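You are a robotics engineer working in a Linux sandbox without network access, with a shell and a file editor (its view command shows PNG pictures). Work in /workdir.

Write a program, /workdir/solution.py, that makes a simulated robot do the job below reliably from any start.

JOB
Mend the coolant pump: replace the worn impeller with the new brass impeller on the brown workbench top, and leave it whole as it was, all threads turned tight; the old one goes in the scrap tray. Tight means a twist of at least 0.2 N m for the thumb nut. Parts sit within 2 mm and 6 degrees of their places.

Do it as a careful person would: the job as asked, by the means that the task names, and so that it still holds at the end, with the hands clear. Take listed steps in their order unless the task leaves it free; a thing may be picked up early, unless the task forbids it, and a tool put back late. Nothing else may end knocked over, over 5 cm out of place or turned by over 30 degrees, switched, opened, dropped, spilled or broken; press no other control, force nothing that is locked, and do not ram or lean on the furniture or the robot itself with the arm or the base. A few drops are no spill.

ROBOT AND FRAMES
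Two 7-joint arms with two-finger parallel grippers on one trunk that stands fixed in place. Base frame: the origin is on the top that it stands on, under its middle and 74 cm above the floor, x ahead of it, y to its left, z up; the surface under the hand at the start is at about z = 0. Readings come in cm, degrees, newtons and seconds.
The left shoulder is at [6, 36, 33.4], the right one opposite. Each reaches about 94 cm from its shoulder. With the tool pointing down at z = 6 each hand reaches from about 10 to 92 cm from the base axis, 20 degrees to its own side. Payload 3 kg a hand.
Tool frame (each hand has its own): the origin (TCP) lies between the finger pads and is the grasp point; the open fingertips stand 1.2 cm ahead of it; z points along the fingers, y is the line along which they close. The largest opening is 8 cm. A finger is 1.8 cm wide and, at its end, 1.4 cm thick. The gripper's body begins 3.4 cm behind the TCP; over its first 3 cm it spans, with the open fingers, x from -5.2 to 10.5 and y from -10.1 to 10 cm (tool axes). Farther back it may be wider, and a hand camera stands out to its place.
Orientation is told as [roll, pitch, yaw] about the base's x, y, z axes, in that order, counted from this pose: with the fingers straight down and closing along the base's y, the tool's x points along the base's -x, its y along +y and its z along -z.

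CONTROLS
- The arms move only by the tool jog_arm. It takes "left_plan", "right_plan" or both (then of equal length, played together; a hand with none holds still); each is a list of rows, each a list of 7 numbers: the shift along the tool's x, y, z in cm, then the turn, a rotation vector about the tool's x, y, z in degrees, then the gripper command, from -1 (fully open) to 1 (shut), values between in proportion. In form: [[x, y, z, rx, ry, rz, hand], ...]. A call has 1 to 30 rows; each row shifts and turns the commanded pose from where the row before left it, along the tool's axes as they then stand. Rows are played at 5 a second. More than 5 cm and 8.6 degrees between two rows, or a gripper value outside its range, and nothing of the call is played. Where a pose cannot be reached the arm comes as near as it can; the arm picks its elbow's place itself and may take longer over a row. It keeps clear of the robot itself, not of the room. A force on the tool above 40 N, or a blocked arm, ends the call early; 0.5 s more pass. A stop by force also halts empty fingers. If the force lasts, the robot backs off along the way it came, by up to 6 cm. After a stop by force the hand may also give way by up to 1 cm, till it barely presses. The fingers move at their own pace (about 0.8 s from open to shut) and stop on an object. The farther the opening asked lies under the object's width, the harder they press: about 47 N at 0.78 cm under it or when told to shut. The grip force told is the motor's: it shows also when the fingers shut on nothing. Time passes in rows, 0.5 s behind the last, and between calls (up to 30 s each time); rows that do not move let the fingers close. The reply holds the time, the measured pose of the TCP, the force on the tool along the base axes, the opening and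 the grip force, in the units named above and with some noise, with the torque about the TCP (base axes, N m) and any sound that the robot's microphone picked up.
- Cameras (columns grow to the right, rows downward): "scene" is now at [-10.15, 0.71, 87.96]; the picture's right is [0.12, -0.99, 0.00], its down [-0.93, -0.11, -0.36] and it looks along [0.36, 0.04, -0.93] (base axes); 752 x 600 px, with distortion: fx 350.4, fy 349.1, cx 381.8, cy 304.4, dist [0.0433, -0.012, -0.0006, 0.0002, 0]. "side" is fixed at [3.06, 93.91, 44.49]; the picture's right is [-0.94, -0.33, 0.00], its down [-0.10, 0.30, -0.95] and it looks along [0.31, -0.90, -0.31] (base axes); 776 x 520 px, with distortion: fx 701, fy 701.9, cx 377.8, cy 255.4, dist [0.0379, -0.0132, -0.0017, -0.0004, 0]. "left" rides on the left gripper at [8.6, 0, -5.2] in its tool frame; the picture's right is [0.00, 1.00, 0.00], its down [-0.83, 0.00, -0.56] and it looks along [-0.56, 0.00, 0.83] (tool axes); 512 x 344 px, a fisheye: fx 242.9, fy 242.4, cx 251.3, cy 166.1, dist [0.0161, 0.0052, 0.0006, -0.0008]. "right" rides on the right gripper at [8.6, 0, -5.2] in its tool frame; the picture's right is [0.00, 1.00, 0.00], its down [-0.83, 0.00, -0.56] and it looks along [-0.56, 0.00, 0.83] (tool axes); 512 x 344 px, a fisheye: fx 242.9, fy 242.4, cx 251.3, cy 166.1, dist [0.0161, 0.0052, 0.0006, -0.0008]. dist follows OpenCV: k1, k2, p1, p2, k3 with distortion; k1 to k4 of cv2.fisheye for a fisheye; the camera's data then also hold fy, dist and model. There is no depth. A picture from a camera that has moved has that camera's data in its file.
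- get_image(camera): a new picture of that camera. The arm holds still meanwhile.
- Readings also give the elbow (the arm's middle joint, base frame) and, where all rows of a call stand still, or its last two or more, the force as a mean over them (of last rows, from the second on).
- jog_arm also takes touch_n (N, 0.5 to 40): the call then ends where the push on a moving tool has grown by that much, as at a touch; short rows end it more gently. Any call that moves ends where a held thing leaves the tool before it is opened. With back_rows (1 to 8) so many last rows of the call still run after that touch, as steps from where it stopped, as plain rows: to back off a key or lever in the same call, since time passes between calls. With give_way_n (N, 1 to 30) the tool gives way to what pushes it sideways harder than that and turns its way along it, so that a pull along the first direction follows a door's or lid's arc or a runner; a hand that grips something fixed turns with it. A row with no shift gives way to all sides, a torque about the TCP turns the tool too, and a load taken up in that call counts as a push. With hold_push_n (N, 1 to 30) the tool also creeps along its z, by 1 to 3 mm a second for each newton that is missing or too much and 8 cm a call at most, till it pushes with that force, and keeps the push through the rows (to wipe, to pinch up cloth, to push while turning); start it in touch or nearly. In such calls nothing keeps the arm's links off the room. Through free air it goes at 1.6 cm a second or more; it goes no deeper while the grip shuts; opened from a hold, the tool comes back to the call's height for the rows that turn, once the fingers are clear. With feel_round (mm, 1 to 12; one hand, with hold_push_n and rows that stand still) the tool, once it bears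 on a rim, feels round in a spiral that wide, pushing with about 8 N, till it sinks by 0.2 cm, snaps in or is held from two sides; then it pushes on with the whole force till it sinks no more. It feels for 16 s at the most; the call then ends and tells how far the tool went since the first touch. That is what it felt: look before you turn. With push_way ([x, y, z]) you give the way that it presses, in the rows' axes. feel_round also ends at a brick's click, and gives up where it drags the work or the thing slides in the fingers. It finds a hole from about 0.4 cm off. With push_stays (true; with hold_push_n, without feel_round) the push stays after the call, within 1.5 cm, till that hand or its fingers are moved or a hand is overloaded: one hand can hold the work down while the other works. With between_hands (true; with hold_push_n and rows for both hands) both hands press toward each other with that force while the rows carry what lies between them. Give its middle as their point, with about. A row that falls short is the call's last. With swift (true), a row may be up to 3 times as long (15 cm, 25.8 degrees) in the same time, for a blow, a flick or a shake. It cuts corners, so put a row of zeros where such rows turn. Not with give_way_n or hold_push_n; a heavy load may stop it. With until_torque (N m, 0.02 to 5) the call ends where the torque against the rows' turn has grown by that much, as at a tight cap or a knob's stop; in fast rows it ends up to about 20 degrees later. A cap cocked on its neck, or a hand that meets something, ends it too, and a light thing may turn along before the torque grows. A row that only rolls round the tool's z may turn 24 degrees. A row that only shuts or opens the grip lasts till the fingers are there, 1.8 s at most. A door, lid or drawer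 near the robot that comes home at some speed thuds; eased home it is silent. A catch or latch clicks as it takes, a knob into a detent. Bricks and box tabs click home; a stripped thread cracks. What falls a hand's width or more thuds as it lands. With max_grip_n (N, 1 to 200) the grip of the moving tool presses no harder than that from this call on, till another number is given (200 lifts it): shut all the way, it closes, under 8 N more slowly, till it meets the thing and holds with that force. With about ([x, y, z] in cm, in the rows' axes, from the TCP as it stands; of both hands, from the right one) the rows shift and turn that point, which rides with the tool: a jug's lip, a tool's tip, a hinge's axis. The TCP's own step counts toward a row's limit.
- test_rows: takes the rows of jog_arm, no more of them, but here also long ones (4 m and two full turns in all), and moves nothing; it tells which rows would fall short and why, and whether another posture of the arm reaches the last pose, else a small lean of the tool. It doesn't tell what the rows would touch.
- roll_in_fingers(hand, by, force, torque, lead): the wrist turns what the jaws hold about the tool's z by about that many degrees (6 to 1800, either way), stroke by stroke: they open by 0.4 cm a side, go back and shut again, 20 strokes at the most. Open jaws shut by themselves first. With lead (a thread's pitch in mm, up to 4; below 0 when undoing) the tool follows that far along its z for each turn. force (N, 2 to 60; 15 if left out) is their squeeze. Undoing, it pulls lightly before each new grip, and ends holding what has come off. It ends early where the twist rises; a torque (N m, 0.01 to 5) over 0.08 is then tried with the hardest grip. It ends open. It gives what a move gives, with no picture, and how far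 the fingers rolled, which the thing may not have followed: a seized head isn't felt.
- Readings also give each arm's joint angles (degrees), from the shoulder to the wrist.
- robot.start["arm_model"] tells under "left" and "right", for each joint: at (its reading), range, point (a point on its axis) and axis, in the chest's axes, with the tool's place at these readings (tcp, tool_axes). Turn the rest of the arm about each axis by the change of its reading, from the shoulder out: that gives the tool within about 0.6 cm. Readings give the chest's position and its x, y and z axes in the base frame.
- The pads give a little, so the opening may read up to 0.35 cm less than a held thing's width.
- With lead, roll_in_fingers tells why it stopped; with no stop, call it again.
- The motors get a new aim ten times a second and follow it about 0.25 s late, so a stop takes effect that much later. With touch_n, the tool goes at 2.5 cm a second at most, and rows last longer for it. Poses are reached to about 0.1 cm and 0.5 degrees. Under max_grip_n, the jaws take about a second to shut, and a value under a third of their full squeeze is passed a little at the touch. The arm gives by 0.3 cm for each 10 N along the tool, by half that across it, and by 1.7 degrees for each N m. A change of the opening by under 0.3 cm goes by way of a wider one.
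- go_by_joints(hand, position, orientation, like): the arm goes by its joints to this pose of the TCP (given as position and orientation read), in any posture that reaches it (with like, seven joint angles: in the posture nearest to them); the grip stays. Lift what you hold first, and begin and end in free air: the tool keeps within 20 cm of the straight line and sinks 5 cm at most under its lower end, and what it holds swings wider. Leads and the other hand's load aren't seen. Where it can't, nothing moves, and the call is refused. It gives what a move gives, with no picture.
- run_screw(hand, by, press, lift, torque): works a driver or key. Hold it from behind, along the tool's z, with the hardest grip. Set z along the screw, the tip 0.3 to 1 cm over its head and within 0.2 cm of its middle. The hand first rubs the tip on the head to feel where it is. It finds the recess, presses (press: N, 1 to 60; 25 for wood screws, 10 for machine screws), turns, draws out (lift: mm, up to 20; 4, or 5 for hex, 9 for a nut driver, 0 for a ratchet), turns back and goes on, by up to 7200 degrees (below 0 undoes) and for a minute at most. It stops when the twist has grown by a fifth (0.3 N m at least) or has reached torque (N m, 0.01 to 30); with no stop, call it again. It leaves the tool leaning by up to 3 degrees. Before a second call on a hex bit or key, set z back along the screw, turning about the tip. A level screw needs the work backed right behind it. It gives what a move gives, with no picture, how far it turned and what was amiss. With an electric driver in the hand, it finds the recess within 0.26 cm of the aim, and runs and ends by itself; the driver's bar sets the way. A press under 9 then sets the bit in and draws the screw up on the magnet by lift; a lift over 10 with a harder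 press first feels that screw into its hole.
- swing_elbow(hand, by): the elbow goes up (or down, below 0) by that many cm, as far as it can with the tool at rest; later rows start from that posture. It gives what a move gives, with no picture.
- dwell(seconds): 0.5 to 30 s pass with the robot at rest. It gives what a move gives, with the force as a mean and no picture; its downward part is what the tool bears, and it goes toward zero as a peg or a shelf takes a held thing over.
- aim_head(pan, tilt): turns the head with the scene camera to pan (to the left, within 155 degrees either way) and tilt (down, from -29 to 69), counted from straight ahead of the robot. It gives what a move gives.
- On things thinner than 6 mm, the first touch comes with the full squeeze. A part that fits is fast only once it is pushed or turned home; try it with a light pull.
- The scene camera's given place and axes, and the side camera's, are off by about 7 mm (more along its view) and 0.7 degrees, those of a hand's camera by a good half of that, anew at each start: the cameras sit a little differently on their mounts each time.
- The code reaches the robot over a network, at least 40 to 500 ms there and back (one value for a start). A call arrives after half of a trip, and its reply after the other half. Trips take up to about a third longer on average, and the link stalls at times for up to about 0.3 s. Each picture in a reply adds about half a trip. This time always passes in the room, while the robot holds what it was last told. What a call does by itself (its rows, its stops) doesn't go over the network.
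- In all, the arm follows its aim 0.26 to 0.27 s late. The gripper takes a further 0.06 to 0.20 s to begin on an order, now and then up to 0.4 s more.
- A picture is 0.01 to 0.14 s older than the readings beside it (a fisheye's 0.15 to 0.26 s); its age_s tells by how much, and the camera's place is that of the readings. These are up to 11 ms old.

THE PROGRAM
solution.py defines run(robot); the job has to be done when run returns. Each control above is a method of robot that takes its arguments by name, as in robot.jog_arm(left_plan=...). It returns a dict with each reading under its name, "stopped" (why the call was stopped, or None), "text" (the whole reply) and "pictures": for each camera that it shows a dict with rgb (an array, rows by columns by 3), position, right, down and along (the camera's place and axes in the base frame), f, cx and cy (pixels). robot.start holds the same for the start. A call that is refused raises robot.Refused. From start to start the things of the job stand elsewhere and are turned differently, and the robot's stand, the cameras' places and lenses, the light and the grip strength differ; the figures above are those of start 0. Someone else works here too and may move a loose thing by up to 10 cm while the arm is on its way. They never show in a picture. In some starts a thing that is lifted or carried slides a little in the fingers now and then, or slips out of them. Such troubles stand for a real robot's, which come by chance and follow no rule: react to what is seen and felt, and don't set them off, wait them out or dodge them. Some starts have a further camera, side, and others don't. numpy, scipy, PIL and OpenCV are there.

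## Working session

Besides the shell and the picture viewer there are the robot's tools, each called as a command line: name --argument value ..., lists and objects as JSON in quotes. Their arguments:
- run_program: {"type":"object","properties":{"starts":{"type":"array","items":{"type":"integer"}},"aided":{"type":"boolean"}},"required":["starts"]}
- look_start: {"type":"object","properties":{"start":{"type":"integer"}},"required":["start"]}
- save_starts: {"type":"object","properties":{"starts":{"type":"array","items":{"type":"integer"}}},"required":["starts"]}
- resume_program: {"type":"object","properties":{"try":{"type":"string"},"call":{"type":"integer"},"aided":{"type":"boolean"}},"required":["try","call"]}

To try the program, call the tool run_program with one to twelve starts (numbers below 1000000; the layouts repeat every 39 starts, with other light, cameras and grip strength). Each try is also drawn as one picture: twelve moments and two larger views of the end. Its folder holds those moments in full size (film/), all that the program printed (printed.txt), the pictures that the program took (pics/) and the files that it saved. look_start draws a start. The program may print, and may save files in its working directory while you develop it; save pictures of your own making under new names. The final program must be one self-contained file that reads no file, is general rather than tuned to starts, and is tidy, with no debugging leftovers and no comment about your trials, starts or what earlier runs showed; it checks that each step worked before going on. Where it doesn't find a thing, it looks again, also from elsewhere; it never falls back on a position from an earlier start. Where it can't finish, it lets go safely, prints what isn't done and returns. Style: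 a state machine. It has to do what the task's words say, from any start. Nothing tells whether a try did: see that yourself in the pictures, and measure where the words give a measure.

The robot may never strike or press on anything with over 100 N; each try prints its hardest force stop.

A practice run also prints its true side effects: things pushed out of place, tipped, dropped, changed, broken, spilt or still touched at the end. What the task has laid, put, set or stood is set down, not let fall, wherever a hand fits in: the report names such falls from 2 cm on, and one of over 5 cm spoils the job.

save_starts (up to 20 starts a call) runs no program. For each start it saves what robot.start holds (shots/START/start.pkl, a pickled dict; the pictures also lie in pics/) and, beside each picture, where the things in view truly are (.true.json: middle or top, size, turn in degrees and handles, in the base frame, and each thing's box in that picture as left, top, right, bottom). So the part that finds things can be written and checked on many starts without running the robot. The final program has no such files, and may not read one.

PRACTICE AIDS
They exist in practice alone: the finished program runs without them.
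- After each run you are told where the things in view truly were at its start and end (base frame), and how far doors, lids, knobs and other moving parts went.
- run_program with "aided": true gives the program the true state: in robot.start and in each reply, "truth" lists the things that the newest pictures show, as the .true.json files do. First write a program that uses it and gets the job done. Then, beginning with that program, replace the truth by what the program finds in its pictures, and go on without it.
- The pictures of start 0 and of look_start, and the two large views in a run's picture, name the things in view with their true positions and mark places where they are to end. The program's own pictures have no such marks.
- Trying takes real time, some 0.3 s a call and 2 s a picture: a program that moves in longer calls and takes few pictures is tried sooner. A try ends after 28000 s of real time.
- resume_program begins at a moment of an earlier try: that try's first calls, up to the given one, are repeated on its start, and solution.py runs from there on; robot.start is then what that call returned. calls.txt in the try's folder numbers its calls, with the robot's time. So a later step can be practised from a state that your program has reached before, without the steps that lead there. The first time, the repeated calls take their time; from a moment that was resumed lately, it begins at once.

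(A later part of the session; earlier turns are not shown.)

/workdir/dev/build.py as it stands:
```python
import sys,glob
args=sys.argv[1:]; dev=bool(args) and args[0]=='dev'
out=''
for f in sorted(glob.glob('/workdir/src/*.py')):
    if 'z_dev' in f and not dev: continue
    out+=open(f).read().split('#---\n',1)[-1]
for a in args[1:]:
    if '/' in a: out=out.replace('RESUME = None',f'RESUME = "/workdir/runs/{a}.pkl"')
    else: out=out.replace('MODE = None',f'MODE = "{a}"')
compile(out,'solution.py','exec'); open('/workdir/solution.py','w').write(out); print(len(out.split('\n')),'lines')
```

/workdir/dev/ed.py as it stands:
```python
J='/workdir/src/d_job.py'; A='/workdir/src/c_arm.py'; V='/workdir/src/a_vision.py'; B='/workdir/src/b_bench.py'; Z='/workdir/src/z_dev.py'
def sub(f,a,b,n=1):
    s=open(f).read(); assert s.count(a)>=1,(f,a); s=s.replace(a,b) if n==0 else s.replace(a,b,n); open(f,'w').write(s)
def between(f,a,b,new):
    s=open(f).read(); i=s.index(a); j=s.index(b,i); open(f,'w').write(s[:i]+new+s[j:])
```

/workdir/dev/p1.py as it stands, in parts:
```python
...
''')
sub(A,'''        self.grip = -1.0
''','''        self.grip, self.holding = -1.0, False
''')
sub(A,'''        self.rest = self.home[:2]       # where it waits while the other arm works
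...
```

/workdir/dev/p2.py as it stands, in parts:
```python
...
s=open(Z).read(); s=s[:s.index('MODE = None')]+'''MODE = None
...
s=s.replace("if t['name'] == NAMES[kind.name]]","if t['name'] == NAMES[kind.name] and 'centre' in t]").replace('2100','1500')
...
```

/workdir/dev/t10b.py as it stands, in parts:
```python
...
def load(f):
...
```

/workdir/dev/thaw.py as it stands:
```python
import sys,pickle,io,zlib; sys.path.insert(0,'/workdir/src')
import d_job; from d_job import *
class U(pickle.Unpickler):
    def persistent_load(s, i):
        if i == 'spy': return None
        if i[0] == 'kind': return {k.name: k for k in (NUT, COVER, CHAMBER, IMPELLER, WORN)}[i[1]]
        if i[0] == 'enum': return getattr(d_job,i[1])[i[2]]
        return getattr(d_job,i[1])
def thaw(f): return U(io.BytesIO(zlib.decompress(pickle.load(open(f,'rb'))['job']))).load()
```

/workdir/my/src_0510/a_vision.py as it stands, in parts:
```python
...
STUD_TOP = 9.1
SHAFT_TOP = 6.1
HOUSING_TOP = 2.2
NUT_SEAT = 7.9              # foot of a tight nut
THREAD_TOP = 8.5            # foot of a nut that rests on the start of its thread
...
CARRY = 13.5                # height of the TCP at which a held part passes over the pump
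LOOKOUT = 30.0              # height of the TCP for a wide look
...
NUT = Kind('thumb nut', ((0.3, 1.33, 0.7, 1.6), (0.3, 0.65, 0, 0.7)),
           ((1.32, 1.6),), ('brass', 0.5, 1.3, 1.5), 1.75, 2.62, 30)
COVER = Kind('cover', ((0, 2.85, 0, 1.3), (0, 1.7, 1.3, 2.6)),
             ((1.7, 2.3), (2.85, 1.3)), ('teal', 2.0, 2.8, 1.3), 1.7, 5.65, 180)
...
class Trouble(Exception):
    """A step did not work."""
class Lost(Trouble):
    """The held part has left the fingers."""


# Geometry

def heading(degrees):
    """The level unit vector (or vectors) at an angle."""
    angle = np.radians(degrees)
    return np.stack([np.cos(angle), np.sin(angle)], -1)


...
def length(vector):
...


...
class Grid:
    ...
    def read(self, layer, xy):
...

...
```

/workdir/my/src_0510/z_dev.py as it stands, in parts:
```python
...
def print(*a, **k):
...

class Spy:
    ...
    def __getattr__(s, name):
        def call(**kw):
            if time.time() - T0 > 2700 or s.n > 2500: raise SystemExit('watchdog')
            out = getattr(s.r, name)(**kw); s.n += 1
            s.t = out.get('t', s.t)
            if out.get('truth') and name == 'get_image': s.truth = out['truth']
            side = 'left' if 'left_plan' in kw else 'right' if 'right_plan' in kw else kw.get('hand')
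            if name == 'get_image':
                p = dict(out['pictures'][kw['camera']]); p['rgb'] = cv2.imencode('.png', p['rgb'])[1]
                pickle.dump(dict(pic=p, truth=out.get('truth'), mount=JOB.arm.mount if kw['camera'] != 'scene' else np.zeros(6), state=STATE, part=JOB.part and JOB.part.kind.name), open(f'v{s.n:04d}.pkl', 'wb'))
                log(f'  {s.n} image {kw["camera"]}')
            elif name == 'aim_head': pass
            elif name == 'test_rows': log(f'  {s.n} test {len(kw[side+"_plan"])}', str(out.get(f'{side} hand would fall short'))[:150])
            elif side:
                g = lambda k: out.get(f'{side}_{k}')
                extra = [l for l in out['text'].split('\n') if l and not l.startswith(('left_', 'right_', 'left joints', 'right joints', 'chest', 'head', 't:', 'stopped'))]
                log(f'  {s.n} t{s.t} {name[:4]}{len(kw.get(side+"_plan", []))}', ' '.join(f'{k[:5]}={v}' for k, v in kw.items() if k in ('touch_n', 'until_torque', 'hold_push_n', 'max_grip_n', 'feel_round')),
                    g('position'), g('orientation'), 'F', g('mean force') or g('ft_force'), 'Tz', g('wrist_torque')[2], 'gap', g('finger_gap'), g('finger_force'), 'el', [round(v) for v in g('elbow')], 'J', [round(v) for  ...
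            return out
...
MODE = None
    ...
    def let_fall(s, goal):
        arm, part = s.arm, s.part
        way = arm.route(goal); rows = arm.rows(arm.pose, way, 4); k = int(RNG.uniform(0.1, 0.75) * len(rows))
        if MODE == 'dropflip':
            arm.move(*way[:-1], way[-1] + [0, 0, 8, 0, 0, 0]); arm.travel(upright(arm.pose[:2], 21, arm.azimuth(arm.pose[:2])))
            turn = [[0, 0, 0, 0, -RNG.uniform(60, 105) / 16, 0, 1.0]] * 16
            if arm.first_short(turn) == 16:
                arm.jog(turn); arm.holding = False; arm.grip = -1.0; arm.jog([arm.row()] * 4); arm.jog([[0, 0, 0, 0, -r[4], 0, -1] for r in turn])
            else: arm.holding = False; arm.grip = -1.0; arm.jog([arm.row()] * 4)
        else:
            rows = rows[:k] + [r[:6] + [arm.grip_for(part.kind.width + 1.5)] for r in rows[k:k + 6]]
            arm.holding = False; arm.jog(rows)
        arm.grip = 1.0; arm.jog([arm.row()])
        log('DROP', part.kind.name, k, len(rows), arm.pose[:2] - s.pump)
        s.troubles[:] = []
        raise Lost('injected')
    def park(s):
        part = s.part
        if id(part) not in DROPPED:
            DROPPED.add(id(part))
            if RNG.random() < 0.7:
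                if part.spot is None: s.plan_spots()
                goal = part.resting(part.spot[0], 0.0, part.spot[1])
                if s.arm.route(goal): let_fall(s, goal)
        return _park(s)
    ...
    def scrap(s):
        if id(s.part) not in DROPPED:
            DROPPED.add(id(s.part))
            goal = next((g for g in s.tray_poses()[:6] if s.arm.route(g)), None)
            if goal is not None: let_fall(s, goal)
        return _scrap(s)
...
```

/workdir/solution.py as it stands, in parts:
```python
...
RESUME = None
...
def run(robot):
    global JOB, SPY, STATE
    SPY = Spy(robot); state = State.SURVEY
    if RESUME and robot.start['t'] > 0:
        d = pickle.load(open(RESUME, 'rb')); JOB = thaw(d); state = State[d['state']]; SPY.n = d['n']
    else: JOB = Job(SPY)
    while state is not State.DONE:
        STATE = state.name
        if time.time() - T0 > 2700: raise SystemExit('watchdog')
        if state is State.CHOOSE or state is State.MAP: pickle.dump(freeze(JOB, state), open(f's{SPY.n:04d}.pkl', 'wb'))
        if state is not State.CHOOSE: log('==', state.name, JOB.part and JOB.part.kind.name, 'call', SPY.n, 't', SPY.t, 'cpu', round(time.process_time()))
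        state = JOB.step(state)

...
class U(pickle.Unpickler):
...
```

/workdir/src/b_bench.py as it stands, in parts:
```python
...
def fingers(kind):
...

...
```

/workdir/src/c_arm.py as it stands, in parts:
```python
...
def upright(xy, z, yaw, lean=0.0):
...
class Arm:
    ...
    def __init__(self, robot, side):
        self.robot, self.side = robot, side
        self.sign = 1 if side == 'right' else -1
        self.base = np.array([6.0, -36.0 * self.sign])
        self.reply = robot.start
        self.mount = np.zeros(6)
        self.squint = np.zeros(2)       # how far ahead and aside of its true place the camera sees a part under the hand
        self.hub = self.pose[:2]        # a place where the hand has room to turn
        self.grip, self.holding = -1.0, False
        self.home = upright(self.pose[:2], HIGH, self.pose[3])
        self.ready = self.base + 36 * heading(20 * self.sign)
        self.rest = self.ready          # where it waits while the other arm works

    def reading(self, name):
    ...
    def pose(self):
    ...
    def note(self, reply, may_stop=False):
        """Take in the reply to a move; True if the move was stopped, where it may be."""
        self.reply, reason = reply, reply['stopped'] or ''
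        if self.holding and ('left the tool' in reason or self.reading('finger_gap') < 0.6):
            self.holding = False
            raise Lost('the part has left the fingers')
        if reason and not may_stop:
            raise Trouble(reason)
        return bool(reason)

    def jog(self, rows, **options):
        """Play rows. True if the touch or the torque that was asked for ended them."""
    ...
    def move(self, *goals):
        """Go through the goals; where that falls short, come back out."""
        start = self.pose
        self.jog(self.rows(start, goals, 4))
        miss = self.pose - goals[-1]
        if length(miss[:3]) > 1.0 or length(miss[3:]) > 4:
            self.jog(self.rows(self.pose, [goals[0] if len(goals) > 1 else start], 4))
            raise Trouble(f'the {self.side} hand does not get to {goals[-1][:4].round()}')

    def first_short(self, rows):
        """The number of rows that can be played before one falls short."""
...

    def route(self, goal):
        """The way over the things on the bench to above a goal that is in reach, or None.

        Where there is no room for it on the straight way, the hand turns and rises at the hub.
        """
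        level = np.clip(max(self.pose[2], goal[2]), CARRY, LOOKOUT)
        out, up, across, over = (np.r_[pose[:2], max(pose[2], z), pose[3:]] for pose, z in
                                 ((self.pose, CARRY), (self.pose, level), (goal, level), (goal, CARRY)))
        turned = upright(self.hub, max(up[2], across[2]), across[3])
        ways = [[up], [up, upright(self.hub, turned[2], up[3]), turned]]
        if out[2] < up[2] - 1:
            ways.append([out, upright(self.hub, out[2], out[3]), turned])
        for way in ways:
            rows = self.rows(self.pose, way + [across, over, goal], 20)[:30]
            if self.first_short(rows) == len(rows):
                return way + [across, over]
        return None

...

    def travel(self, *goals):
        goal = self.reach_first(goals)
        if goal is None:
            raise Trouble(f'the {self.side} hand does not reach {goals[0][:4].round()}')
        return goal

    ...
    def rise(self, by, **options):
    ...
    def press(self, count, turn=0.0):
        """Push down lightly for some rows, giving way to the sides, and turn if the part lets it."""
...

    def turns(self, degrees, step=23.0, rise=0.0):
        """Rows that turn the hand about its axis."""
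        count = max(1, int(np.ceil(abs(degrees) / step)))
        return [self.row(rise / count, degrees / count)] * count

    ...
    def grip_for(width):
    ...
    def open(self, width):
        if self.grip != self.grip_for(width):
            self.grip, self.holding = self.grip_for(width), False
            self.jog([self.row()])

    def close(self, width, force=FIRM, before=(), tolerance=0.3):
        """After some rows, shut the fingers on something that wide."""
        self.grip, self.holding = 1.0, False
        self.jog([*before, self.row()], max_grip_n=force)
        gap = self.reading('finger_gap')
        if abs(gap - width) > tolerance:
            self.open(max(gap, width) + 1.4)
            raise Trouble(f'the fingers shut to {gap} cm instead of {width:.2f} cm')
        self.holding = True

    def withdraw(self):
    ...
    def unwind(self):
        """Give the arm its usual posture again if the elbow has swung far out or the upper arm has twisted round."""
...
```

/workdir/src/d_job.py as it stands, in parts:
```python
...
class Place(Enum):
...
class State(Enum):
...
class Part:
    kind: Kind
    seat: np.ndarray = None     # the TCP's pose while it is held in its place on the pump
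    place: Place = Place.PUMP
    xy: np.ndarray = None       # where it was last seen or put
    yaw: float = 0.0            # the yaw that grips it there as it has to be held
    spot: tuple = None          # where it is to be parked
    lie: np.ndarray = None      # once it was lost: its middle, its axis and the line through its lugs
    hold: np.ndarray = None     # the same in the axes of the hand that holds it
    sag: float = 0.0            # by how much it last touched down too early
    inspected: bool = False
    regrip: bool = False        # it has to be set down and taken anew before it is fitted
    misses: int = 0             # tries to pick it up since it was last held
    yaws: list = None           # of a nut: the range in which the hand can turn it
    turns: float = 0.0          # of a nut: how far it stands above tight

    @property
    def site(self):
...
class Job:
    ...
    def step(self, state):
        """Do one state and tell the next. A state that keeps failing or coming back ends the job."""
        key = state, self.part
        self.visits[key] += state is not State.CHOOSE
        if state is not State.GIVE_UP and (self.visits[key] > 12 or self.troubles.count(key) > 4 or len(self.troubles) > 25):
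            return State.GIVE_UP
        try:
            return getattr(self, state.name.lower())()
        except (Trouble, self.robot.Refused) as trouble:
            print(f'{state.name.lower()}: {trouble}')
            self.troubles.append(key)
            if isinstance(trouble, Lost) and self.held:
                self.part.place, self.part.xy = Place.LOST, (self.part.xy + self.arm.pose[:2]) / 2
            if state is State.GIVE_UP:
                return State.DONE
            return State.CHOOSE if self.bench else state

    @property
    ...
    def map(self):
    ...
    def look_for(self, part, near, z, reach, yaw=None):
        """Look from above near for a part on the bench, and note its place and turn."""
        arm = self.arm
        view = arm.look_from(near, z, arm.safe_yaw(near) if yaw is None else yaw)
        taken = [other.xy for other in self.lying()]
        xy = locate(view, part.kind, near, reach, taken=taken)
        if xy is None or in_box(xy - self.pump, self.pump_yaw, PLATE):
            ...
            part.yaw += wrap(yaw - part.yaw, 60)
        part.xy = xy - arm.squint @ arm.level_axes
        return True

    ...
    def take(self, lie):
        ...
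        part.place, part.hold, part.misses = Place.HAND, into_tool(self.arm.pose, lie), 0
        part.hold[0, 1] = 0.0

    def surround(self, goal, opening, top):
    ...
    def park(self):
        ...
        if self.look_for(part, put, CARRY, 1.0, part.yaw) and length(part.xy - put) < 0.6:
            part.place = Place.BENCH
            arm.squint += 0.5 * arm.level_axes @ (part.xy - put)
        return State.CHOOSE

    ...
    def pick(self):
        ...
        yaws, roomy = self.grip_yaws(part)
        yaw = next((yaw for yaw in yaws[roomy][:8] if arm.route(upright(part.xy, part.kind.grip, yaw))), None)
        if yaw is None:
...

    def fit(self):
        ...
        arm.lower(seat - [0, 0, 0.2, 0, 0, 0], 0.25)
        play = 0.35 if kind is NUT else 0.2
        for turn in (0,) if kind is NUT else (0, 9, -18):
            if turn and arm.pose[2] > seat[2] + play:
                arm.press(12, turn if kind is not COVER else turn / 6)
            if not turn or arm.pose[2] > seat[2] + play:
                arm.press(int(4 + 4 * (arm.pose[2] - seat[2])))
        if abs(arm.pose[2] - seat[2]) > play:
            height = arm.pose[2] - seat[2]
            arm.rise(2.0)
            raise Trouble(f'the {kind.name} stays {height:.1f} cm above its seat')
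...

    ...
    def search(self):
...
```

```bash
cd /workdir; grep "SEEN\|^== PARK\|^== PICK" runs/035_start70/log.txt | cut -c1-200; cd dev; cat > t30.py <<'EOF'
import sys,glob,re
from thaw import *
np.set_printoptions(precision=2,suppress=True,linewidth=200)
for run in sorted(glob.glob('../runs/03[3-5]_*')):
    f=sorted(glob.glob(run+'/s[0-9]*.pkl'))[-1]; j=thaw(f)
    log=open(run+'/log.txt').read()
    adj=re.search(r'ADJUST \d \[(.*?)\].*\[([^\[]*)\]\n',log); e=np.array(adj.group(1).split(),float)-np.array(eval(adj.group(2)))[:2]
    errs=[np.array(m.split(),float) for m in re.findall(r'SEEN \d+ thumb nut 13.5 True err \[(.*?)\]',log)]
    print(run[8:],'pump err',e,'squint',j.worker.squint,'nut errs',np.round(length(np.array(errs)),2),'misfit',len(re.findall('stays',log)))
EOF
PYTHONPATH=.:$PYTHONPATH python t30.py
```

```text
SEEN 37 impeller 30.0 True err [-0.15  0.01] yaw 1.9 true [36.4, 3.6, 0.9] 0
== PARK thumb nut call 63 t 138.6 cpu 2
SEEN 72 thumb nut 13.5 True err [-0.08 -0.09] yaw 11.9 true [35.0, 9.9, 0.8] 0
== PARK thumb nut call 99 t 238.0 cpu 2
SEEN 108 thumb nut 13.5 True err [-0.29 -0.06] yaw 8.0 true [41.0, -20.2, 0.8] 0
== PARK cover call 115 t 268.0 cpu 2
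SEEN 124 cover 13.5 True err [-0.04 -0.11] yaw -0.2 true [27.0, 0.1, 1.3] 0
== PARK chamber call 131 t 298.1 cpu 2
SEEN 140 chamber 13.5 True err [-0.2  -0.06] yaw -5.0 true [18.1, -1.0, 1.3] 0
== PARK impeller call 151 t 332.5 cpu 2
SEEN 160 impeller 13.5 True err [-0.02 -0.06] yaw 1.5 true [14.9, -11.0, 0.9] 0
== PARK chamber call 168 t 368.3 cpu 2
SEEN 177 chamber 13.5 True err [ 0.01 -0.03] yaw -4.7 true [39.9, -7.0, 1.3] 0
== PICK impeller call 200 t 425.6 cpu 3
SEEN 206 impeller 13.5 True err [0.1  0.09] yaw 0.3 true [36.4, 3.6, 0.9] 0
== PICK chamber call 224 t 475.1 cpu 3
SEEN 229 chamber 13.5 True err [0.07 0.01] yaw -4.7 true [39.9, -7.0, 1.3] 0
== PICK impeller call 241 t 510.3 cpu 3
SEEN 246 impeller 13.5 True err [ 0.09 -0.03] yaw -0.7 true [14.9, -11.0, 0.9] 0
== PICK chamber call 264 t 551.5 cpu 3
SEEN 269 chamber 13.5 True err [-0.2  -0.09] yaw -5.0 true [18.1, -1.0, 1.3] 0
== PICK cover call 282 t 585.0 cpu 3
SEEN 287 cover 13.5 True err [ 0.06 -0.16] yaw -0.2 true [27.0, 0.1, 1.3] 0
== PICK thumb nut call 299 t 616.9 cpu 3
SEEN 304 thumb nut 13.5 True err [-0.1   0.02] yaw 8.0 true [41.0, -20.2, 0.8] 0
== PICK thumb nut call 334 t 708.5 cpu 3
SEEN 339 thumb nut 13.5 True err [-0.01 -0.3 ] yaw 11.9 true [35.0, 9.9, 0.8] 0
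== PICK thumb nut call 383 t 800.8 cpu 18
SEEN 388 thumb nut 13.5 True err [-0.04 -0.38] yaw 11.4 true [13.6, -13.2, 0.8] 0
== PICK thumb nut call 432 t 894.8 cpu 32
SEEN 437 thumb nut 13.5 True err [-0.06 -0.37] yaw 12.2 true [13.6, -13.1, 0.8] 0
033_start0 pump err [-0.02 -0.09] squint [-0.02  0.01] nut errs [0.15 0.02 0.03 0.17] misfit 0
033_start1 pump err [-0.05 -0.11] squint [-0.05 -0.02] nut errs [0.08 0.08 0.13 0.15] misfit 0
033_start13 pump err [-0.07 -0.06] squint [-0.07 -0.05] nut errs [0.07 0.15] misfit 0
033_start15 pump err [0.03 0.08] squint [ 0.02 -0.04] nut errs [0.21 0.03 0.09 0.04] misfit 0
033_start17 pump err [-0.08 -0.01] squint [-0.07 -0.06] nut errs [0.3  0.19] misfit 0
033_start2 pump err [-0.05 -0.03] squint [-0.06 -0.02] nut errs [0.14 0.17 0.19 0.13] misfit 0
033_start29 pump err [-0.01  0.03] squint [-0.04 -0.02] nut errs [0.07 0.03 0.02 0.07] misfit 1
033_start3 pump err [0.  0.1] squint [ 0.06 -0.02] nut errs [0.04 0.11 0.21 0.04] misfit 0
033_start36 pump err [-0.02  0.03] squint [-0.11 -0.04] nut errs [0.05 0.16 0.09 0.08] misfit 2
033_start38 pump err [0.07 0.02] squint [-0.03  0.01] nut errs [0.09 0.08 0.09 0.09] misfit 0
033_start6 pump err [-0.1   0.02] squint [-0.1  -0.03] nut errs [0.07 0.2  0.13 0.1 ] misfit 0
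033_start9 pump err [-0.02  0.  ] squint [-0.05 -0.04] nut errs [0.1  0.07 0.07 0.15] misfit 0
034_start13 pump err [-0.06 -0.07] squint [-0.09 -0.01] nut errs [0.13 0.16] misfit 0
034_start17 pump err [-0.12 -0.02] squint [-0.07 -0.13] nut errs [0.31 0.17 0.19 0.19] misfit 2
034_start44 pump err [-0.01 -0.01] squint [-0.04 -0.03] nut errs [0.14 0.09 0.08 0.08] misfit 0
034_start46 pump err [-0.1   0.02] squint [-0.03 -0.06] nut errs [0.2  0.19 0.09 0.25] misfit 0
034_start47 pump err [0.12 0.03] squint [-0.03  0.02] nut errs [0.14 0.11 0.05 0.15 0.11] misfit 1
034_start49 pump err [0.06 0.1 ] squint [ 0.08 -0.02] nut errs [0.02 0.07 0.01 0.09] misfit 0
034_start50 pump err [-0.04  0.08] squint [-0.02  0.01] nut errs [0.24 0.2  0.09 0.19] misfit 0
034_start51 pump err [-0.09 -0.05] squint [-0.07 -0.04] nut errs [0.23 0.18 0.13 0.17] misfit 0
034_start53 pump err [-0.02  0.01] squint [-0.1  -0.03] nut errs [0.03 0.02 0.1 ] misfit 0
034_start55 pump err [0.11 0.02] squint [0.   0.01] nut errs [0.16 0.08 0.03 0.16] misfit 0
034_start57 pump err [-0.1   0.04] squint [-0.07 -0.04] nut errs [0.23 0.15 0.13 0.18] misfit 0
034_start58 pump err [-0.08  0.06] squint [-0.11 -0.08] nut errs [0.08 0.08 0.11 0.18] misfit 0
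035_start13 pump err [-0.05 -0.06] squint [-0.13 -0.02] nut errs [0.11 0.14 0.01 0.23] misfit 0
035_start59 pump err [-0.08  0.  ] squint [-0.1  -0.06] nut errs [0.13 0.14 0.1  0.04] misfit 0
035_start60 pump err [-0.03  0.06] squint [-0.04 -0.  ] nut errs [0.06 0.18 0.18 0.06] misfit 0
035_start61 pump err [0. 0.] squint [-0.07 -0.03] nut errs [0.04 0.25 0.14 0.12] misfit 0
035_start62 pump err [0.   0.03] squint [-0.05  0.01] nut errs [0.16 0.11 0.12 0.14] misfit 0
035_start63 pump err [0.07 0.05] squint [0.01 0.02] nut errs [0.12 0.03 0.1  0.16] misfit 0
035_start64 pump err [-0.09  0.02] squint [-0.08 -0.04] nut errs [0.04 0.16 0.07 0.1 ] misfit 0
035_start65 pump err [-0.07 -0.05] squint [-0.06 -0.01] nut errs [0.09 0.17 0.05] misfit 0
035_start66 pump err [-0.05 -0.01] squint [-0.04  0.1 ] nut errs [0.06] misfit 0
035_start67 pump err [-0.13  0.02] squint [-0.12 -0.08] nut errs [0.23 0.15 0.01 0.15] misfit 0
035_start69 pump err [0.   0.09] squint [ 0.09 -0.02] nut errs [0.05 0.15 0.06 0.08] misfit 0
035_start70 pump err [-0.11 -0.02] squint [-0.19 -0.07] nut errs [0.12 0.3  0.1  0.3  0.38 0.37] misfit 2
```

```bash
cd /workdir/dev; cat > t31.py <<'EOF'
import sys,glob,re,collections
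from thaw import *
np.set_printoptions(precision=2,suppress=True,linewidth=200)
R=collections.defaultdict(list)
for run in sorted(glob.glob('../runs/03[3-5]_*')):
    log=open(run+'/log.txt').read()
    adj=re.search(r'ADJUST \d \[(.*?)\].*\[([^\[]*)\]\n',log); e=np.array(adj.group(1).split(),float)-np.array(eval(adj.group(2)))[:2]
    row=[]
    for blk in log.split('\n== ')[1:]:
        if not blk.startswith('PARK') or 'PRINT' in blk: continue
        call=int(re.search(r'call (\d+)',blk).group(1)); m=re.search(r'SEEN \d+ (.*) 13.5 True err \[(.*?)\].* true (\[.*?\])',blk)
        if not m: continue
        j=thaw(f'{run}/s{call:04d}.pkl')
        poses=re.findall(r'jog_\d+ [^\[]*(\[.*?\]) (\[.*?\])',blk); p,o=map(eval,poses[-4]); ax=heading(o[2]+np.array([0,90]))
        raw=ax@np.array(m.group(2).split(),float)+j.arm.squint; put=ax@(np.array(p[:2])-eval(m.group(3))[:2])
        ax0=heading(j.part.seat[3]+np.array([0,90]))
        R[m.group(1)].append(np.r_[raw,put,ax0@e]); row.append(f'{m.group(1)[:3]} {raw[0]:5.2f} {put[0]:5.2f}')
    print(run[8:].ljust(12),' | '.join(row))
for k,v in R.items(): v=np.array(v); print(k,len(v),'mean',v.mean(0),'sd',v.std(0),'corr put/pump',np.corrcoef(v[:,2],v[:,4])[0,1].round(2))
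EOF
PYTHONPATH=.:$PYTHONPATH python t31.py
```

```text
033_start0   thu -0.14 -0.02 | thu -0.06 -0.13 | cov -0.09 -0.11 | cha -0.12 -0.01 | imp -0.03  0.01 | cha -0.16 -0.02 | wor -0.06 -0.20
033_start1   thu  0.04  0.03 | thu  0.08 -0.06 | cov  0.12  0.08 | cha  0.00  0.14 | imp  0.07  0.18 | cha -0.12 -0.01 | wor  0.12  0.05
033_start13  thu  0.06 -0.02 | thu -0.10  0.02 | cov  0.06  0.08 | cha -0.10  0.08 | imp  0.05  0.12
033_start15  thu  0.20  0.04 | thu  0.08  0.01 | cov  0.09  0.01 | cha -0.13  0.02 | cha -0.08  0.07 | wor  0.14  0.02
033_start17  thu -0.30 -0.10 | thu  0.07  0.04 | cha -0.08  0.17 | imp  0.18  0.00 | cha -0.11 -0.02
033_start2   thu -0.14 -0.01 | thu -0.20 -0.07 | cha -0.00  0.05 | imp  0.11  0.04 | cha -0.07  0.01
033_start29  thu -0.05  0.07 | thu -0.09 -0.11 | cov  0.01  0.13 | cha -0.16  0.00 | imp  0.00 -0.03 | cha -0.06 -0.08
033_start3   thu  0.00  0.13 | thu -0.16 -0.01 | cov -0.04  0.08 | cha -0.04 -0.02 | imp  0.04 -0.11 | cha -0.14 -0.12 | wor  0.10 -0.03
033_start36  thu -0.04 -0.02 | thu -0.17 -0.05 | cov -0.09  0.00 | cha -0.19  0.01 | imp  0.06  0.13 | cha -0.15  0.07
033_start38  thu -0.08 -0.06 | thu  0.06 -0.06 | cov -0.01  0.00 | cha  0.00  0.07 | imp  0.14  0.09 | cha -0.11 -0.01 | wor  0.01  0.07
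033_start6   thu -0.00  0.03 | thu -0.21  0.07 | cov  0.03 -0.06 | cha -0.13  0.07 | imp  0.05  0.07 | cha -0.06  0.00
033_start9   thu  0.06  0.03 | thu -0.00 -0.01 | cha -0.11  0.19 | imp  0.03 -0.13 | cha -0.10  0.03 | wor  0.03  0.04
034_start13  thu  0.12  0.12 | thu -0.13 -0.05 | cov  0.00 -0.02 | cha -0.07  0.10 | imp  0.12  0.13 | cha -0.03  0.17
034_start17  thu -0.28 -0.09 | thu  0.08  0.02 | cov  0.01 -0.13 | cha -0.14  0.11 | imp  0.09 -0.04 | cha -0.03  0.01 | wor  0.04  0.08
034_start44  thu -0.11  0.00 | thu -0.14 -0.06 | cov -0.01 -0.10 | cha -0.12  0.08 | imp  0.12  0.06 | cha -0.12 -0.04
034_start46  thu -0.19  0.09 | thu  0.05 -0.05 | cov -0.10  0.03 | cha -0.05 -0.04 | imp  0.13  0.03 | cha -0.10 -0.14
034_start47  thu -0.13  0.02 | thu  0.02 -0.02 | cov  0.05  0.12 | cha -0.19  0.06 | imp  0.01  0.08 | cha -0.21  0.06 | wor  0.09 -0.01
034_start49  thu -0.01  0.01 | thu  0.06  0.18 | cov -0.01  0.09 | cha -0.06 -0.02 | imp  0.08  0.05 | cha -0.03 -0.23 | wor  0.03 -0.13
034_start50  thu -0.24  0.06 | thu  0.05  0.08 | cov -0.13 -0.07 | cha -0.08 -0.04 | imp  0.03 -0.09 | cha -0.15 -0.11
034_start51  thu -0.23 -0.04 | thu  0.08 -0.04 | cov  0.13  0.10 | cha -0.07 -0.01 | imp -0.03  0.03 | cha -0.11  0.15 | wor  0.09  0.11
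034_start53  thu -0.02  0.00 | thu  0.01 -0.05 | cov -0.01 -0.04 | cha -0.10  0.04 | imp  0.00  0.06 | cha -0.17 -0.06
034_start55  thu  0.15 -0.03 | thu  0.00 -0.05 | cov  0.09  0.22 | cha -0.11  0.04 | imp  0.12  0.02 | cha -0.07  0.01 | wor  0.12  0.07
034_start57  thu -0.23 -0.08 | thu  0.03  0.18 | cov -0.01 -0.01 | cha -0.10 -0.06 | imp  0.01  0.12 | cha -0.05 -0.01
034_start58  thu  0.04  0.16 | thu  0.01  0.01 | cov -0.09 -0.04 | cha -0.15 -0.05 | imp  0.13  0.11 | cha -0.20  0.13
035_start13  thu  0.11  0.05 | thu -0.09  0.08 | cov  0.06  0.03 | cha -0.09  0.08 | imp  0.09  0.11 | cha -0.08  0.18
035_start59  thu -0.11  0.02 | thu -0.18 -0.05 | cov -0.00  0.04 | cha -0.09  0.07 | imp  0.04  0.12 | cha -0.08  0.11
035_start60  thu  0.04  0.04 | thu -0.16  0.07 | cov -0.06  0.08 | cha -0.09 -0.22 | imp  0.04 -0.02 | cha -0.16  0.01 | wor  0.04 -0.00
035_start61  thu  0.03 -0.07 | thu -0.19  0.03 | cov -0.06  0.01 | cha -0.09 -0.03 | imp  0.13 -0.01 | cha -0.06  0.17
035_start62  thu -0.15  0.01 | thu -0.01  0.03 | cov -0.01 -0.00 | cha -0.06 -0.02 | imp  0.06 -0.01 | cha -0.15 -0.05
035_start63  thu -0.11  0.04 | thu -0.08 -0.11 | cov -0.09  0.06 | cha -0.15 -0.04 | imp  0.14  0.04 | cha -0.17 -0.08 | wor  0.08 -0.06
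035_start64  thu  0.00  0.05 | thu -0.18  0.04 | cov  0.04 -0.07 | cha -0.09 -0.09 | imp  0.07 -0.04 | cha -0.11  0.09
035_start65  thu -0.09  0.01 | cha -0.07  0.11 | imp  0.16  0.24 | cha -0.07  0.04
035_start66  thu -0.04 -0.07 | cov -0.04 -0.06 | cha -0.10  0.01 | imp  0.05 -0.00 | cha -0.09  0.04
035_start67  thu -0.23  0.13 | thu -0.26 -0.03 | cov -0.02 -0.08 | cha -0.17  0.08 | imp -0.04  0.01 | cha -0.06  0.12
035_start69  thu -0.01  0.05 | thu  0.12  0.16 | cov -0.10 -0.07 | cha -0.13 -0.07 | imp  0.23 -0.01 | cha -0.07 -0.07 | wor  0.11 -0.08
035_start70  thu  0.09 -0.01 | thu -0.24  0.03 | cov -0.06  0.14 | cha  0.02  0.05 | imp -0.12 -0.01 | cha -0.13  0.05
thumb nut 70 mean [-0.05 -0.03  0.01 -0.    0.01 -0.02] sd [0.12 0.05 0.07 0.04 0.06 0.06] corr put/pump -0.16
cover 32 mean [-0.01 -0.    0.01 -0.   -0.01 -0.02] sd [0.07 0.07 0.08 0.04 0.05 0.07] corr put/pump 0.41
chamber 71 mean [-0.1  -0.02  0.02 -0.    0.01 -0.02] sd [0.05 0.06 0.09 0.05 0.06 0.06] corr put/pump 0.53
impeller 35 mean [ 0.07 -0.02  0.04  0.01  0.02 -0.02] sd [0.07 0.06 0.08 0.04 0.05 0.06] corr put/pump 0.46
worn impeller 14 mean [ 0.07 -0.05 -0.   -0.01 -0.02  0.02] sd [0.05 0.06 0.09 0.05 0.07 0.07] corr put/pump 0.72
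```

```bash
cd /workdir/dev; cat > e1.py <<'EOF'
from ed import *
sub(V,'''    """The held part has left the fingers."""
''','''    """The held part has left the fingers."""


class Slid(Trouble):
    """The held part has slid down in the fingers, which have caught it again."""


class Short(Trouble):
    """The arm has fallen short of a pose."""
''')
sub(V,"SHAFT_TOP = 6.1\n","SHAFT_TOP = 6.1\nSHAFT_WIDTH = 1.1\n")
sub(A,"        self.grip, self.holding = -1.0, False\n","        self.grip = -1.0\n        self.holding = 0.0              # the width of what it holds\n")
between(A,"        self.reply, reason = reply, reply['stopped'] or ''","        if reason and not may_stop:",'''        self.reply, reason = reply, reply['stopped'] or ''
        gap = self.reading('finger_gap')
        if self.holding and gap < SHAFT_WIDTH + 0.1:
            self.open(SHAFT_WIDTH + 1)      # the fingers may have shut on the shaft or a stud
            raise Lost('the part has left the fingers')
        if self.holding and ('left the tool' in reason or gap < self.holding - 1.0):
            self.holding = gap
            raise Slid('the part has slid in the fingers')
''')
sub(A,"            raise Trouble(f'the {self.side} hand does not get to","            raise Short(f'the {self.side} hand does not get to")
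sub(A,"self.grip, self.holding = self.grip_for(width), False","self.grip, self.holding = self.grip_for(width), 0.0")
sub(A,"self.grip, self.holding = 1.0, False","self.grip, self.holding = 1.0, 0.0")
sub(A,"        self.holding = True\n","        self.holding = gap\n")
between(A,"    def route(self, goal):","    def travel(",'''    def routes(self, goal):
        """The ways over the things on the bench to above a goal: straight, or turning and rising at the hub."""
        level = np.clip(max(self.pose[2], goal[2]), CARRY, LOOKOUT)
        out, up, across, over = (np.r_[pose[:2], max(pose[2], z), pose[3:]] for pose, z in
                                 ((self.pose, CARRY), (self.pose, level), (goal, level), (goal, CARRY)))
        turned = upright(self.hub, max(up[2], across[2]), across[3])
        ways = [[up], [up, upright(self.hub, turned[2], up[3]), turned]]
        if out[2] < up[2] - 1:
            ways.append([out, upright(self.hub, out[2], out[3]), turned])
        for way in ways:
            rows = self.rows(self.pose, way + [across, over, goal], 20)[:30]
            if self.first_short(rows) == len(rows):
                yield way + [across, over]

    def reach_first(self, goals):
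        """Go to above the first of some goals that is in reach, and return it; None if there is none."""
        self.unwind()
        for goal in goals:
            for way in self.routes(goal):
                with suppress(Short):
                    self.move(*way)
                    return goal
        return None

''')
sub(J,"if arm.route(upright(part.xy, part.kind.grip, yaw))), None)","if any(arm.routes(upright(part.xy, part.kind.grip, yaw)))), None)")
sub(J,"""                self.part.place, self.part.xy = Place.LOST, (self.part.xy + self.arm.pose[:2]) / 2
""","""                self.part.place, self.part.xy = Place.LOST, (self.part.xy + self.arm.pose[:2]) / 2
            if isinstance(trouble, Slid) and self.held:
                self.part.regrip = True
                self.part.hold[0, 2] += 1.0
""")
sub(J,"    sag: float = 0.0 ","    squint: tuple = (0, 0)      # how far ahead and aside of the spot where it was put the camera sees it\n    sag: float = 0.0 ")
sub(J,"part.xy = xy - arm.squint @ arm.level_axes","part.xy = xy - (arm.squint + part.squint) @ arm.level_axes")
sub(J,"""            part.place = Place.BENCH
            arm.squint += 0.5 * arm.level_axes @ (part.xy - put)
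""","""            part.place, part.xy, part.squint = Place.BENCH, put, arm.level_axes @ (part.xy - put)
""")
sub(J,"        part.hold[0, 1] = 0.0\n","        part.hold[0, 1], part.squint = 0.0, (0, 0)\n")
between(J,"        play = 0.35 if kind is NUT else 0.2\n","        if abs(arm.pose[2] - seat[2]) > play:",'''        play = 0.35 if kind is NUT else 0.2
        for turn in (0,) if kind is NUT else (0, 9, -18):
            if turn and arm.pose[2] > seat[2] + play:
                arm.press(12, turn if kind is not COVER else turn / 6)
            if not turn or arm.pose[2] > seat[2] + play:
                arm.press(int(4 + 4 * (arm.pose[2] - seat[2])))
        if kind is NUT and arm.pose[2] > seat[2] + play:
            arm.feel_in()
''')
sub(A,"    def turns(self, degrees",'''    def feel_in(self):
        """Feel round with a held part that bears on a rim, until it sinks."""
        self.jog([self.row()] * 5, hold_push_n=8, feel_round=5)

    def turns(self, degrees''')
sub(Z,"way = arm.route(goal)","way = next(arm.routes(goal))")
sub(Z,"if s.arm.route(goal)","if any(s.arm.routes(goal))")
sub(Z,"if s.arm.route(g))","if any(s.arm.routes(g)))")
sub(Z,"' '.join(extra)[:160]","' '.join(extra)[:260]")
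EOF
PYTHONPATH=.:$PYTHONPATH python e1.py; cd ..; python dev/build.py dev 035_start70/s0346; grep -n "^346\|^347" runs/035_start70/calls.txt
```

```text
1928 lines
346:346 725.4 s jog_arm
347:347 725.7 s test_rows
```

```bash
cd /workdir/dev; cat > e1.py <<'EOF'
from ed import *
sub(Z,"        d = pickle.load(open(RESUME, 'rb')); JOB = thaw(d);","""        ds = [pickle.load(open(f'/workdir/runs/{r}.pkl', 'rb')) for r in RESUME.split(',')]
        def away(d):
            job = U(io.BytesIO(zlib.decompress(d['job']))).load()
            return length(np.array(job.arm.reply['left_position']) - robot.start['left_position']) + abs(job.arm.reply['t'] - robot.start['t']) / 100
        d = min(ds, key=away); JOB = thaw(d);""")
sub('/workdir/dev/build.py','''f'RESUME = "/workdir/runs/{a}.pkl"\'''','''f'RESUME = "{a}"\'''')
EOF
PYTHONPATH=.:$PYTHONPATH python e1.py; cd ..; ls runs/035_start66/s02* runs/035_start65/s017*; python dev/build.py dev 035_start70/s0346,035_start66/s0264,035_start65/s0176; grep -n "^RESUME" solution.py
```

```text
runs/035_start65/s0176.pkl
runs/035_start65/s0179.pkl
runs/035_start66/s0207.pkl
runs/035_start66/s0215.pkl
runs/035_start66/s0224.pkl
runs/035_start66/s0228.pkl
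runs/035_start66/s0235.pkl
runs/035_start66/s0244.pkl
runs/035_start66/s0251.pkl
runs/035_start66/s0260.pkl
runs/035_start66/s0264.pkl
runs/035_start66/s0272.pkl
runs/035_start66/s0274.pkl
runs/035_start66/s0276.pkl
runs/035_start66/s0278.pkl
runs/035_start66/s0280.pkl
runs/035_start66/s0282.pkl
1932 lines
1775:RESUME = "035_start70/s0346,035_start66/s0264,035_start65/s0176"
```

resume_program --try "035_start70" --call 346 --aided true

```text
start 70: the program ran to its end; ended at 964 s after 88 calls; force stops 0; side effects: none; picture: runs/036_start70/film.png
truly, at the start (base frame, cm): brass impeller middle [36.4, 3.6, 0.9], turned 63.0 degrees; stage chamber middle [27.5, -15.0, 3.5], turned -90.0 degrees; stage chamber middle [27.5, -15.0, 5.6], turned -90.0 degrees; suction cover middle [27.5, -15.0, 7.9], turned -90.0 degrees; thumb nut middle [27.5, -9.8, 8.7], turned -90.0 degrees; thumb nut middle [27.5, -20.2, 8.7], turned -90.0 degrees; scrap top [32.5, -45.1, 0.4], turned -98.0 degrees; pump leaflet middle [57.4, -12.4, 13.3], turned -87.0 degrees; scrap tray middle [32.5, -45.1, 1.5], turned -98.0 degrees; electric motor middle [64.5, -49.8, 5.6], turned -110.0 degrees
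truly, at the end (base frame, cm): brass impeller middle [27.5, -15.0, 3.1], turned -90.0 degrees; stage chamber middle [27.5, -15.0, 3.5], turned -90.0 degrees; stage chamber middle [27.5, -15.0, 5.6], turned -91.0 degrees; suction cover middle [27.5, -15.0, 7.9], turned -90.0 degrees; thumb nut middle [27.5, -9.8, 8.7], turned -47.0 degrees; thumb nut middle [27.5, -20.2, 8.6], turned -52.0 degrees; worn impeller middle [31.8, -42.7, 1.3], turned 173.0 degrees; scrap top [32.4, -45.2, 0.4], turned -98.0 degrees
The pump is mended, and the worn impeller lies in the scrap tray.
```

```bash
cd /workdir; head -24 runs/036_start70/log.txt | cut -c1-420
```

```text
== FIT thumb nut call 346 t 0 cpu 1
  347 test 4 None
  348 t729.7 jog_16  [27.5, -9.75, 13.42] [0.1, 0.0, -90.2] F [0.7, -0.4, -0.5] Tz -0.02 gap 2.57 43.8 el [16, 25, 62] J [28, 15, 35]  
  349 t731.3 jog_4 touch=4 [27.34, -9.83, 11.44] [0.1, -0.1, -90.2] F [0.5, 0.0, -0.1] Tz 0.0 gap 2.57 43.9 el [18, 24, 61] J [30, 18, 33]  
  350 t733.1 jog_6 touch=4 [27.38, -9.83, 10.88] [0.1, -0.1, -90.2] F [0.2, -2.2, 0.7] Tz 0.01 gap 2.57 44.0 el [19, 24, 61] J [31, 19, 32] STOP stopped in row 5 (left hand): the force  
  351 t735.1 jog_6 hold_=7 [27.5, -10.0, 10.27] [0.1, -0.1, -90.2] F [1.66, -2.35, 1.76] Tz -0.05 gap 2.57 43.8 el [18, 23, 61] J [31, 20, 32]  
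  352 t736.7 jog_1  [27.49, -10.0, 10.26] [0.1, -0.1, -90.2] F [0.22, 0.09, -0.13] Tz 0.01 gap 3.57 0.0 el [19, 23, 61] J [31, 20, 32]  
== RUN_DOWN thumb nut call 352 t 736.7 cpu 1
  353 t740.3 jog_8 max_g=10 [27.43, -9.85, 10.17] [0.4, -0.1, 36.8] F [-2.4, 3.7, 1.7] Tz 0.03 gap 2.66 10.7 el [14, 21, 61] J [54, 17, 10]  
  354 t743.7 jog_13  [27.49, -9.82, 10.1] [-0.1, -0.3, 108.1] F [-0.1, 4.8, 1.3] Tz -0.05 gap 2.66 10.8 el [27, 28, 58] J [4, 34, 58]  
  355 t748.9 jog_15 max_g=10 [27.45, -9.87, 10.1] [0.5, -0.2, 37.0] F [-2.3, 5.5, 1.0] Tz -0.04 gap 2.66 7.8 el [15, 21, 61] J [55, 17, 9]  
  356 t752.3 jog_13  [27.48, -9.82, 10.05] [-0.2, -0.4, 108.2] F [0.8, 6.5, 1.8] Tz 0.05 gap 2.65 7.8 el [27, 28, 58] J [4, 33, 58]  
  357 t757.9 jog_15 max_g=10 [27.35, -9.93, 10.15] [0.4, -0.2, 37.4] F [-2.3, 1.9, 1.3] Tz 0.05 gap 2.67 12.1 el [15, 21, 61] J [56, 17, 8]  
  358 t761.3 jog_13  [27.49, -9.85, 10.0] [-0.3, -0.3, 108.1] F [1.1, 3.3, 1.2] Tz -0.01 gap 2.67 12.4 el [26, 27, 57] J [4, 33, 57]  
  359 t766.5 jog_15 max_g=10 [27.4, -9.9, 9.92] [0.1, -0.1, 37.1] F [0.1, -0.2, 0.4] Tz 0.02 gap 2.67 8.9 el [14, 21, 61] J [56, 17, 8]  
  360 t769.9 jog_13  [27.49, -9.83, 9.86] [-0.3, -0.3, 108.0] F [-0.4, 3.3, 3.5] Tz -0.03 gap 2.67 9.0 el [26, 27, 57] J [5, 33, 57]  
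  361 t776.2 jog_15 max_g=10 [27.36, -9.88, 9.87] [0.1, -0.3, 37.7] F [-0.8, -0.4, 0.2] Tz -0.01 gap 2.67 11.4 el [14, 21, 61] J [57, 17, 8]  
  362 t779.6 jog_13  [27.5, -9.81, 9.93] [-0.1, -0.2, 108.3] F [2.6, 5.9, 0.5] Tz -0.03 gap 2.67 11.2 el [26, 28, 58] J [5, 33, 57]  
  363 t786.0 jog_15 max_g=10 [27.38, -9.89, 9.74] [0.1, 0.2, 36.8] F [-0.9, 1.0, 2.7] Tz 0.0 gap 2.67 7.9 el [14, 21, 61] J [57, 18, 8]  
  364 t789.4 jog_13  [27.48, -9.75, 9.63] [0.0, -0.2, 108.4] F [1.9, 2.1, 3.9] Tz -0.03 gap 2.68 8.1 el [26, 27, 57] J [5, 33, 57]  
  365 t795.0 jog_15 max_g=10 [27.36, -9.9, 9.69] [0.3, 0.0, 37.3] F [-0.9, 0.6, -0.7] Tz -0.01 gap 2.65 11.7 el [15, 21, 61] J [57, 18, 7]  
  366 t796.8 jog_5  [27.47, -9.72, 9.63] [0.1, 0.5, -65.3] F [-0.9, 5.8, 1.7] Tz 0.0 gap 2.65 11.4 el [18, 23, 61] J [38, 19, 25]  
  367 t798.4 jog_1  [27.47, -9.73, 9.63] [0.1, 0.5, -65.1] F [0.16, 0.34, -0.11] Tz -0.03 gap 3.62 0.0 el [18, 23, 61] J [38, 19, 25]  
== TIGHTEN None call 367 t 798.4 cpu 1
```

```bash
cd /workdir; cat >> src/z_dev.py <<'EOF'

if MODE == 'offnut':
    class Seated(Exception): pass
    _fit0 = Job.fit
    def fit(s):
        hold, opener = s.part.hold.copy(), s.arm.open
        def stop(w): raise Seated()
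        for off in ((0.1, 0), (-0.1, 0.15), (0.65, 0), (0.25, -0.4), (0.55, 0.3), (-0.25, 0)):
            s.part.hold = hold.copy(); s.part.hold[0, :2] += np.array(off) * [-1, 1]; s.arm.open = stop
            log('OFFSET', off)
            try: _fit0(s)
            except Seated: log('SEATED', s.arm.pose); s.arm.rise(2.0)
            except Trouble as t: log('FAILED', t)
        return State.DONE
    Job.fit = fit
EOF
python dev/build.py dev offnut 035_start70/s0346
```

```text
1947 lines
```

resume_program --try "035_start70" --call 346 --aided true

```text
start 70: the program crashed; ended at 744 s after 11 calls; force stops 1, the hardest at 40 N; side effects: none; picture: runs/037_start70/film.png
truly, at the start (base frame, cm): brass impeller middle [36.4, 3.6, 0.9], turned 63.0 degrees; stage chamber middle [27.5, -15.0, 3.5], turned -90.0 degrees; stage chamber middle [27.5, -15.0, 5.6], turned -90.0 degrees; suction cover middle [27.5, -15.0, 7.9], turned -90.0 degrees; thumb nut middle [27.5, -9.8, 8.7], turned -90.0 degrees; thumb nut middle [27.5, -20.2, 8.7], turned -90.0 degrees; scrap top [32.5, -45.1, 0.4], turned -98.0 degrees; pump leaflet middle [57.4, -12.4, 13.3], turned -87.0 degrees; scrap tray middle [32.5, -45.1, 1.5], turned -98.0 degrees; electric motor middle [64.5, -49.8, 5.6], turned -110.0 degrees
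truly, at the end (base frame, cm): stage chamber middle [27.5, -15.0, 3.5], turned -90.0 degrees; stage chamber middle [27.5, -15.0, 5.7], turned -90.0 degrees; suction cover middle [27.5, -15.0, 7.9], turned -90.0 degrees; thumb nut middle [27.5, -9.8, 9.3], turned -72.0 degrees; thumb nut middle [27.5, -20.2, 8.8], turned 3.0 degrees; worn impeller middle [31.8, -42.7, 1.3], turned 173.0 degrees; scrap top [32.4, -45.2, 0.4], turned -98.0 degrees; pump leaflet middle [57.4, -12.4, 13.3], turned -87.0 degrees; scrap tray middle [32.4, -45.2, 1.5], turned -98.0 degrees
jog(self.rows(start, goals, 4))
    ~~~~~~~~^^^^^^^^^^^^^^^^^^^^^^^^^^^^
  File "solution.py", line 745, in jog
    return any(self.note(self.robot.jog_arm(**{f'{self.side}_plan': rows[first:first + 30]}, **options), may_stop)
               for first in range(0, len(rows), 30))
  File "solution.py", line 745, in <genexpr>
    return any(self.note(self.robot.jog_arm(**{f'{self.side}_plan': rows[first:first + 30]}, **options), may_stop)
               ~~~~~~~~~^^^^^^^^^^^^^^^^^^^^^^^^^^^^^^^^^^^^^^^^^^^^^^^^^^^^^^^^^^^^^^^^^^^^^^^^^^^^^^^^^^^^^^^^^^
  File "solution.py", line 733, in note
    self.open(SHAFT_WIDTH + 1)      # the fingers may have shut on the shaft or a stud
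    ~~~~~~~~~^^^^^^^^^^^^^^^^^
  File "solution.py", line 1938, in stop
    def stop(w): raise Seated()
                 ^^^^^^^^^^^^^^
<run_path>.Seated

During handling of the above exception, another exception occurred:

Traceback (most recent call last):
  File "solution.py", line 1840, in run
    state = JOB.step(state)
  File "solution.py", line 1013, in step
    return getattr(self, state.name.lower())()
           ~~~~~~~~~~~~~~~~~~~~~~~~~~~~~~~~~^^
  File "solution.py", line 1943, in fit
    except Seated: log('SEATED', s.arm.pose); s.arm.rise(2.0)
                                              ~~~~~~~~~~^^^^^
  File "solution.py", line 840, in rise
    self.jog(self.rows(self.pose, [self.pose + [0, 0, by, 0, 0, 0]], 0.6), **options)
    ~~~~~~~~^^^^^^^^^^^^^^^^^^^^^^^^^^^^^^^^^^^^^^^^^^^^^^^^^^^^^^^^^^^^^^^^^^^^^^^^^
  File "solution.py", line 745, in jog
    return any(self.note(self.robot.jog_arm(**{f'{self.side}_plan': rows[first:first + 30]}, **options), may_stop)
  File "solution.py", line 745, in <genexpr>
    return any(self.note(self.robot.jog_arm(**{f'{self.side}_plan': rows[first:first + 30]}, **options), may_stop)
               ~~~~~~~~~^^^^^^^^^^^^^^^^^^^^^^^^^^^^^^^^^^^^^^^^^^^^^^^^^^^^^^^^^^^^^^^^^^^^^^^^^^^^^^^^^^^^^^^^^^
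  File "solution.py", line 733, in note
    self.open(SHAFT_WIDTH + 1)      # the fingers may have shut on the shaft or a stud
    ~~~~~~~~~^^^^^^^^^^^^^^^^^
  File "solution.py", line 1938, in stop
    def stop(w): raise Seated()
                 ^^^^^^^^^^^^^^
<run_path>.Seated
```

```bash
cd /workdir; grep -v " test " runs/037_start70/log.txt | sed 's/ el \[[^]]*\] J \[[^]]*\]//' | cut -c1-380
```

```text
== FIT thumb nut call 346 t 0 cpu 0
OFFSET (0.1, 0)
  348 t729.7 jog_16  [27.46, -9.7, 13.48] [0.1, 0.0, -90.2] F [0.7, -0.4, -0.5] Tz -0.02 gap 2.57 43.8  
  349 t731.5 jog_5 touch=4 [27.34, -9.66, 11.36] [0.1, 0.0, -90.2] F [0.6, 0.0, -0.2] Tz 0.0 gap 2.57 43.9  
  350 t733.1 jog_6 touch=4 [27.42, -9.67, 10.92] [0.1, 0.0, -90.2] F [-0.5, -0.7, 0.5] Tz 0.01 gap 2.57 44.0 STOP stopped in row 4 (left hand): the force  
  351 t735.1 jog_6 hold_=7 [27.42, -9.67, 10.92] [0.2, -0.3, -90.2] F [-0.04, 1.09, 6.13] Tz -0.04 gap 2.57 43.8  
  352 t739.3 jog_5 hold_=8 feel_=5 [27.5, -10.0, 10.32] [0.1, -0.1, -90.2] F [1.12, -0.69, 6.41] Tz 0.0 gap 2.57 44.0 STOP stopped in row 5 (left hand): it sank an the left tool went since the first touch: [0.09, -0.32, -0.61]
FAILED stopped in row 5 (left hand): it sank and bears again, or is held from two sides; the commanded pose is now the measured one
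OFFSET (-0.1, 0.15)
  354 t740.7 jog_2  [27.52, -9.86, 10.66] [0.0, -0.1, -90.1] F [1.3, -0.5, -0.6] Tz 0.03 gap 2.56 43.7 STOP stopped in row 2 (left hand): the force  stops so far: 1, the hardest at 40 N
FAILED stopped in row 2 (left hand): the force on the tool passed its limit at 40 N (the readings are from after the stop); the commanded pose is now the measured one
OFFSET (0.65, 0)
  356 t742.3 jog_3  [27.48, -9.56, 13.54] [0.1, -0.1, -90.2] F [-0.7, 0.0, 0.6] Tz 0.01 gap 0.0 29.4 STOP stopped in row 3 (left hand): the held t stops so far: 1, the hardest at 40 N
SEATED [ 27.48  -9.56  13.54 -90.2   -0.1    0.1 ]
  357 t743.9 jog_4  [27.42, -9.53, 15.56] [0.1, -0.2, -90.2] F [-0.6, 0.4, -0.9] Tz -0.01 gap 0.0 29.5  stops so far: 1, the hardest at 40 N
```

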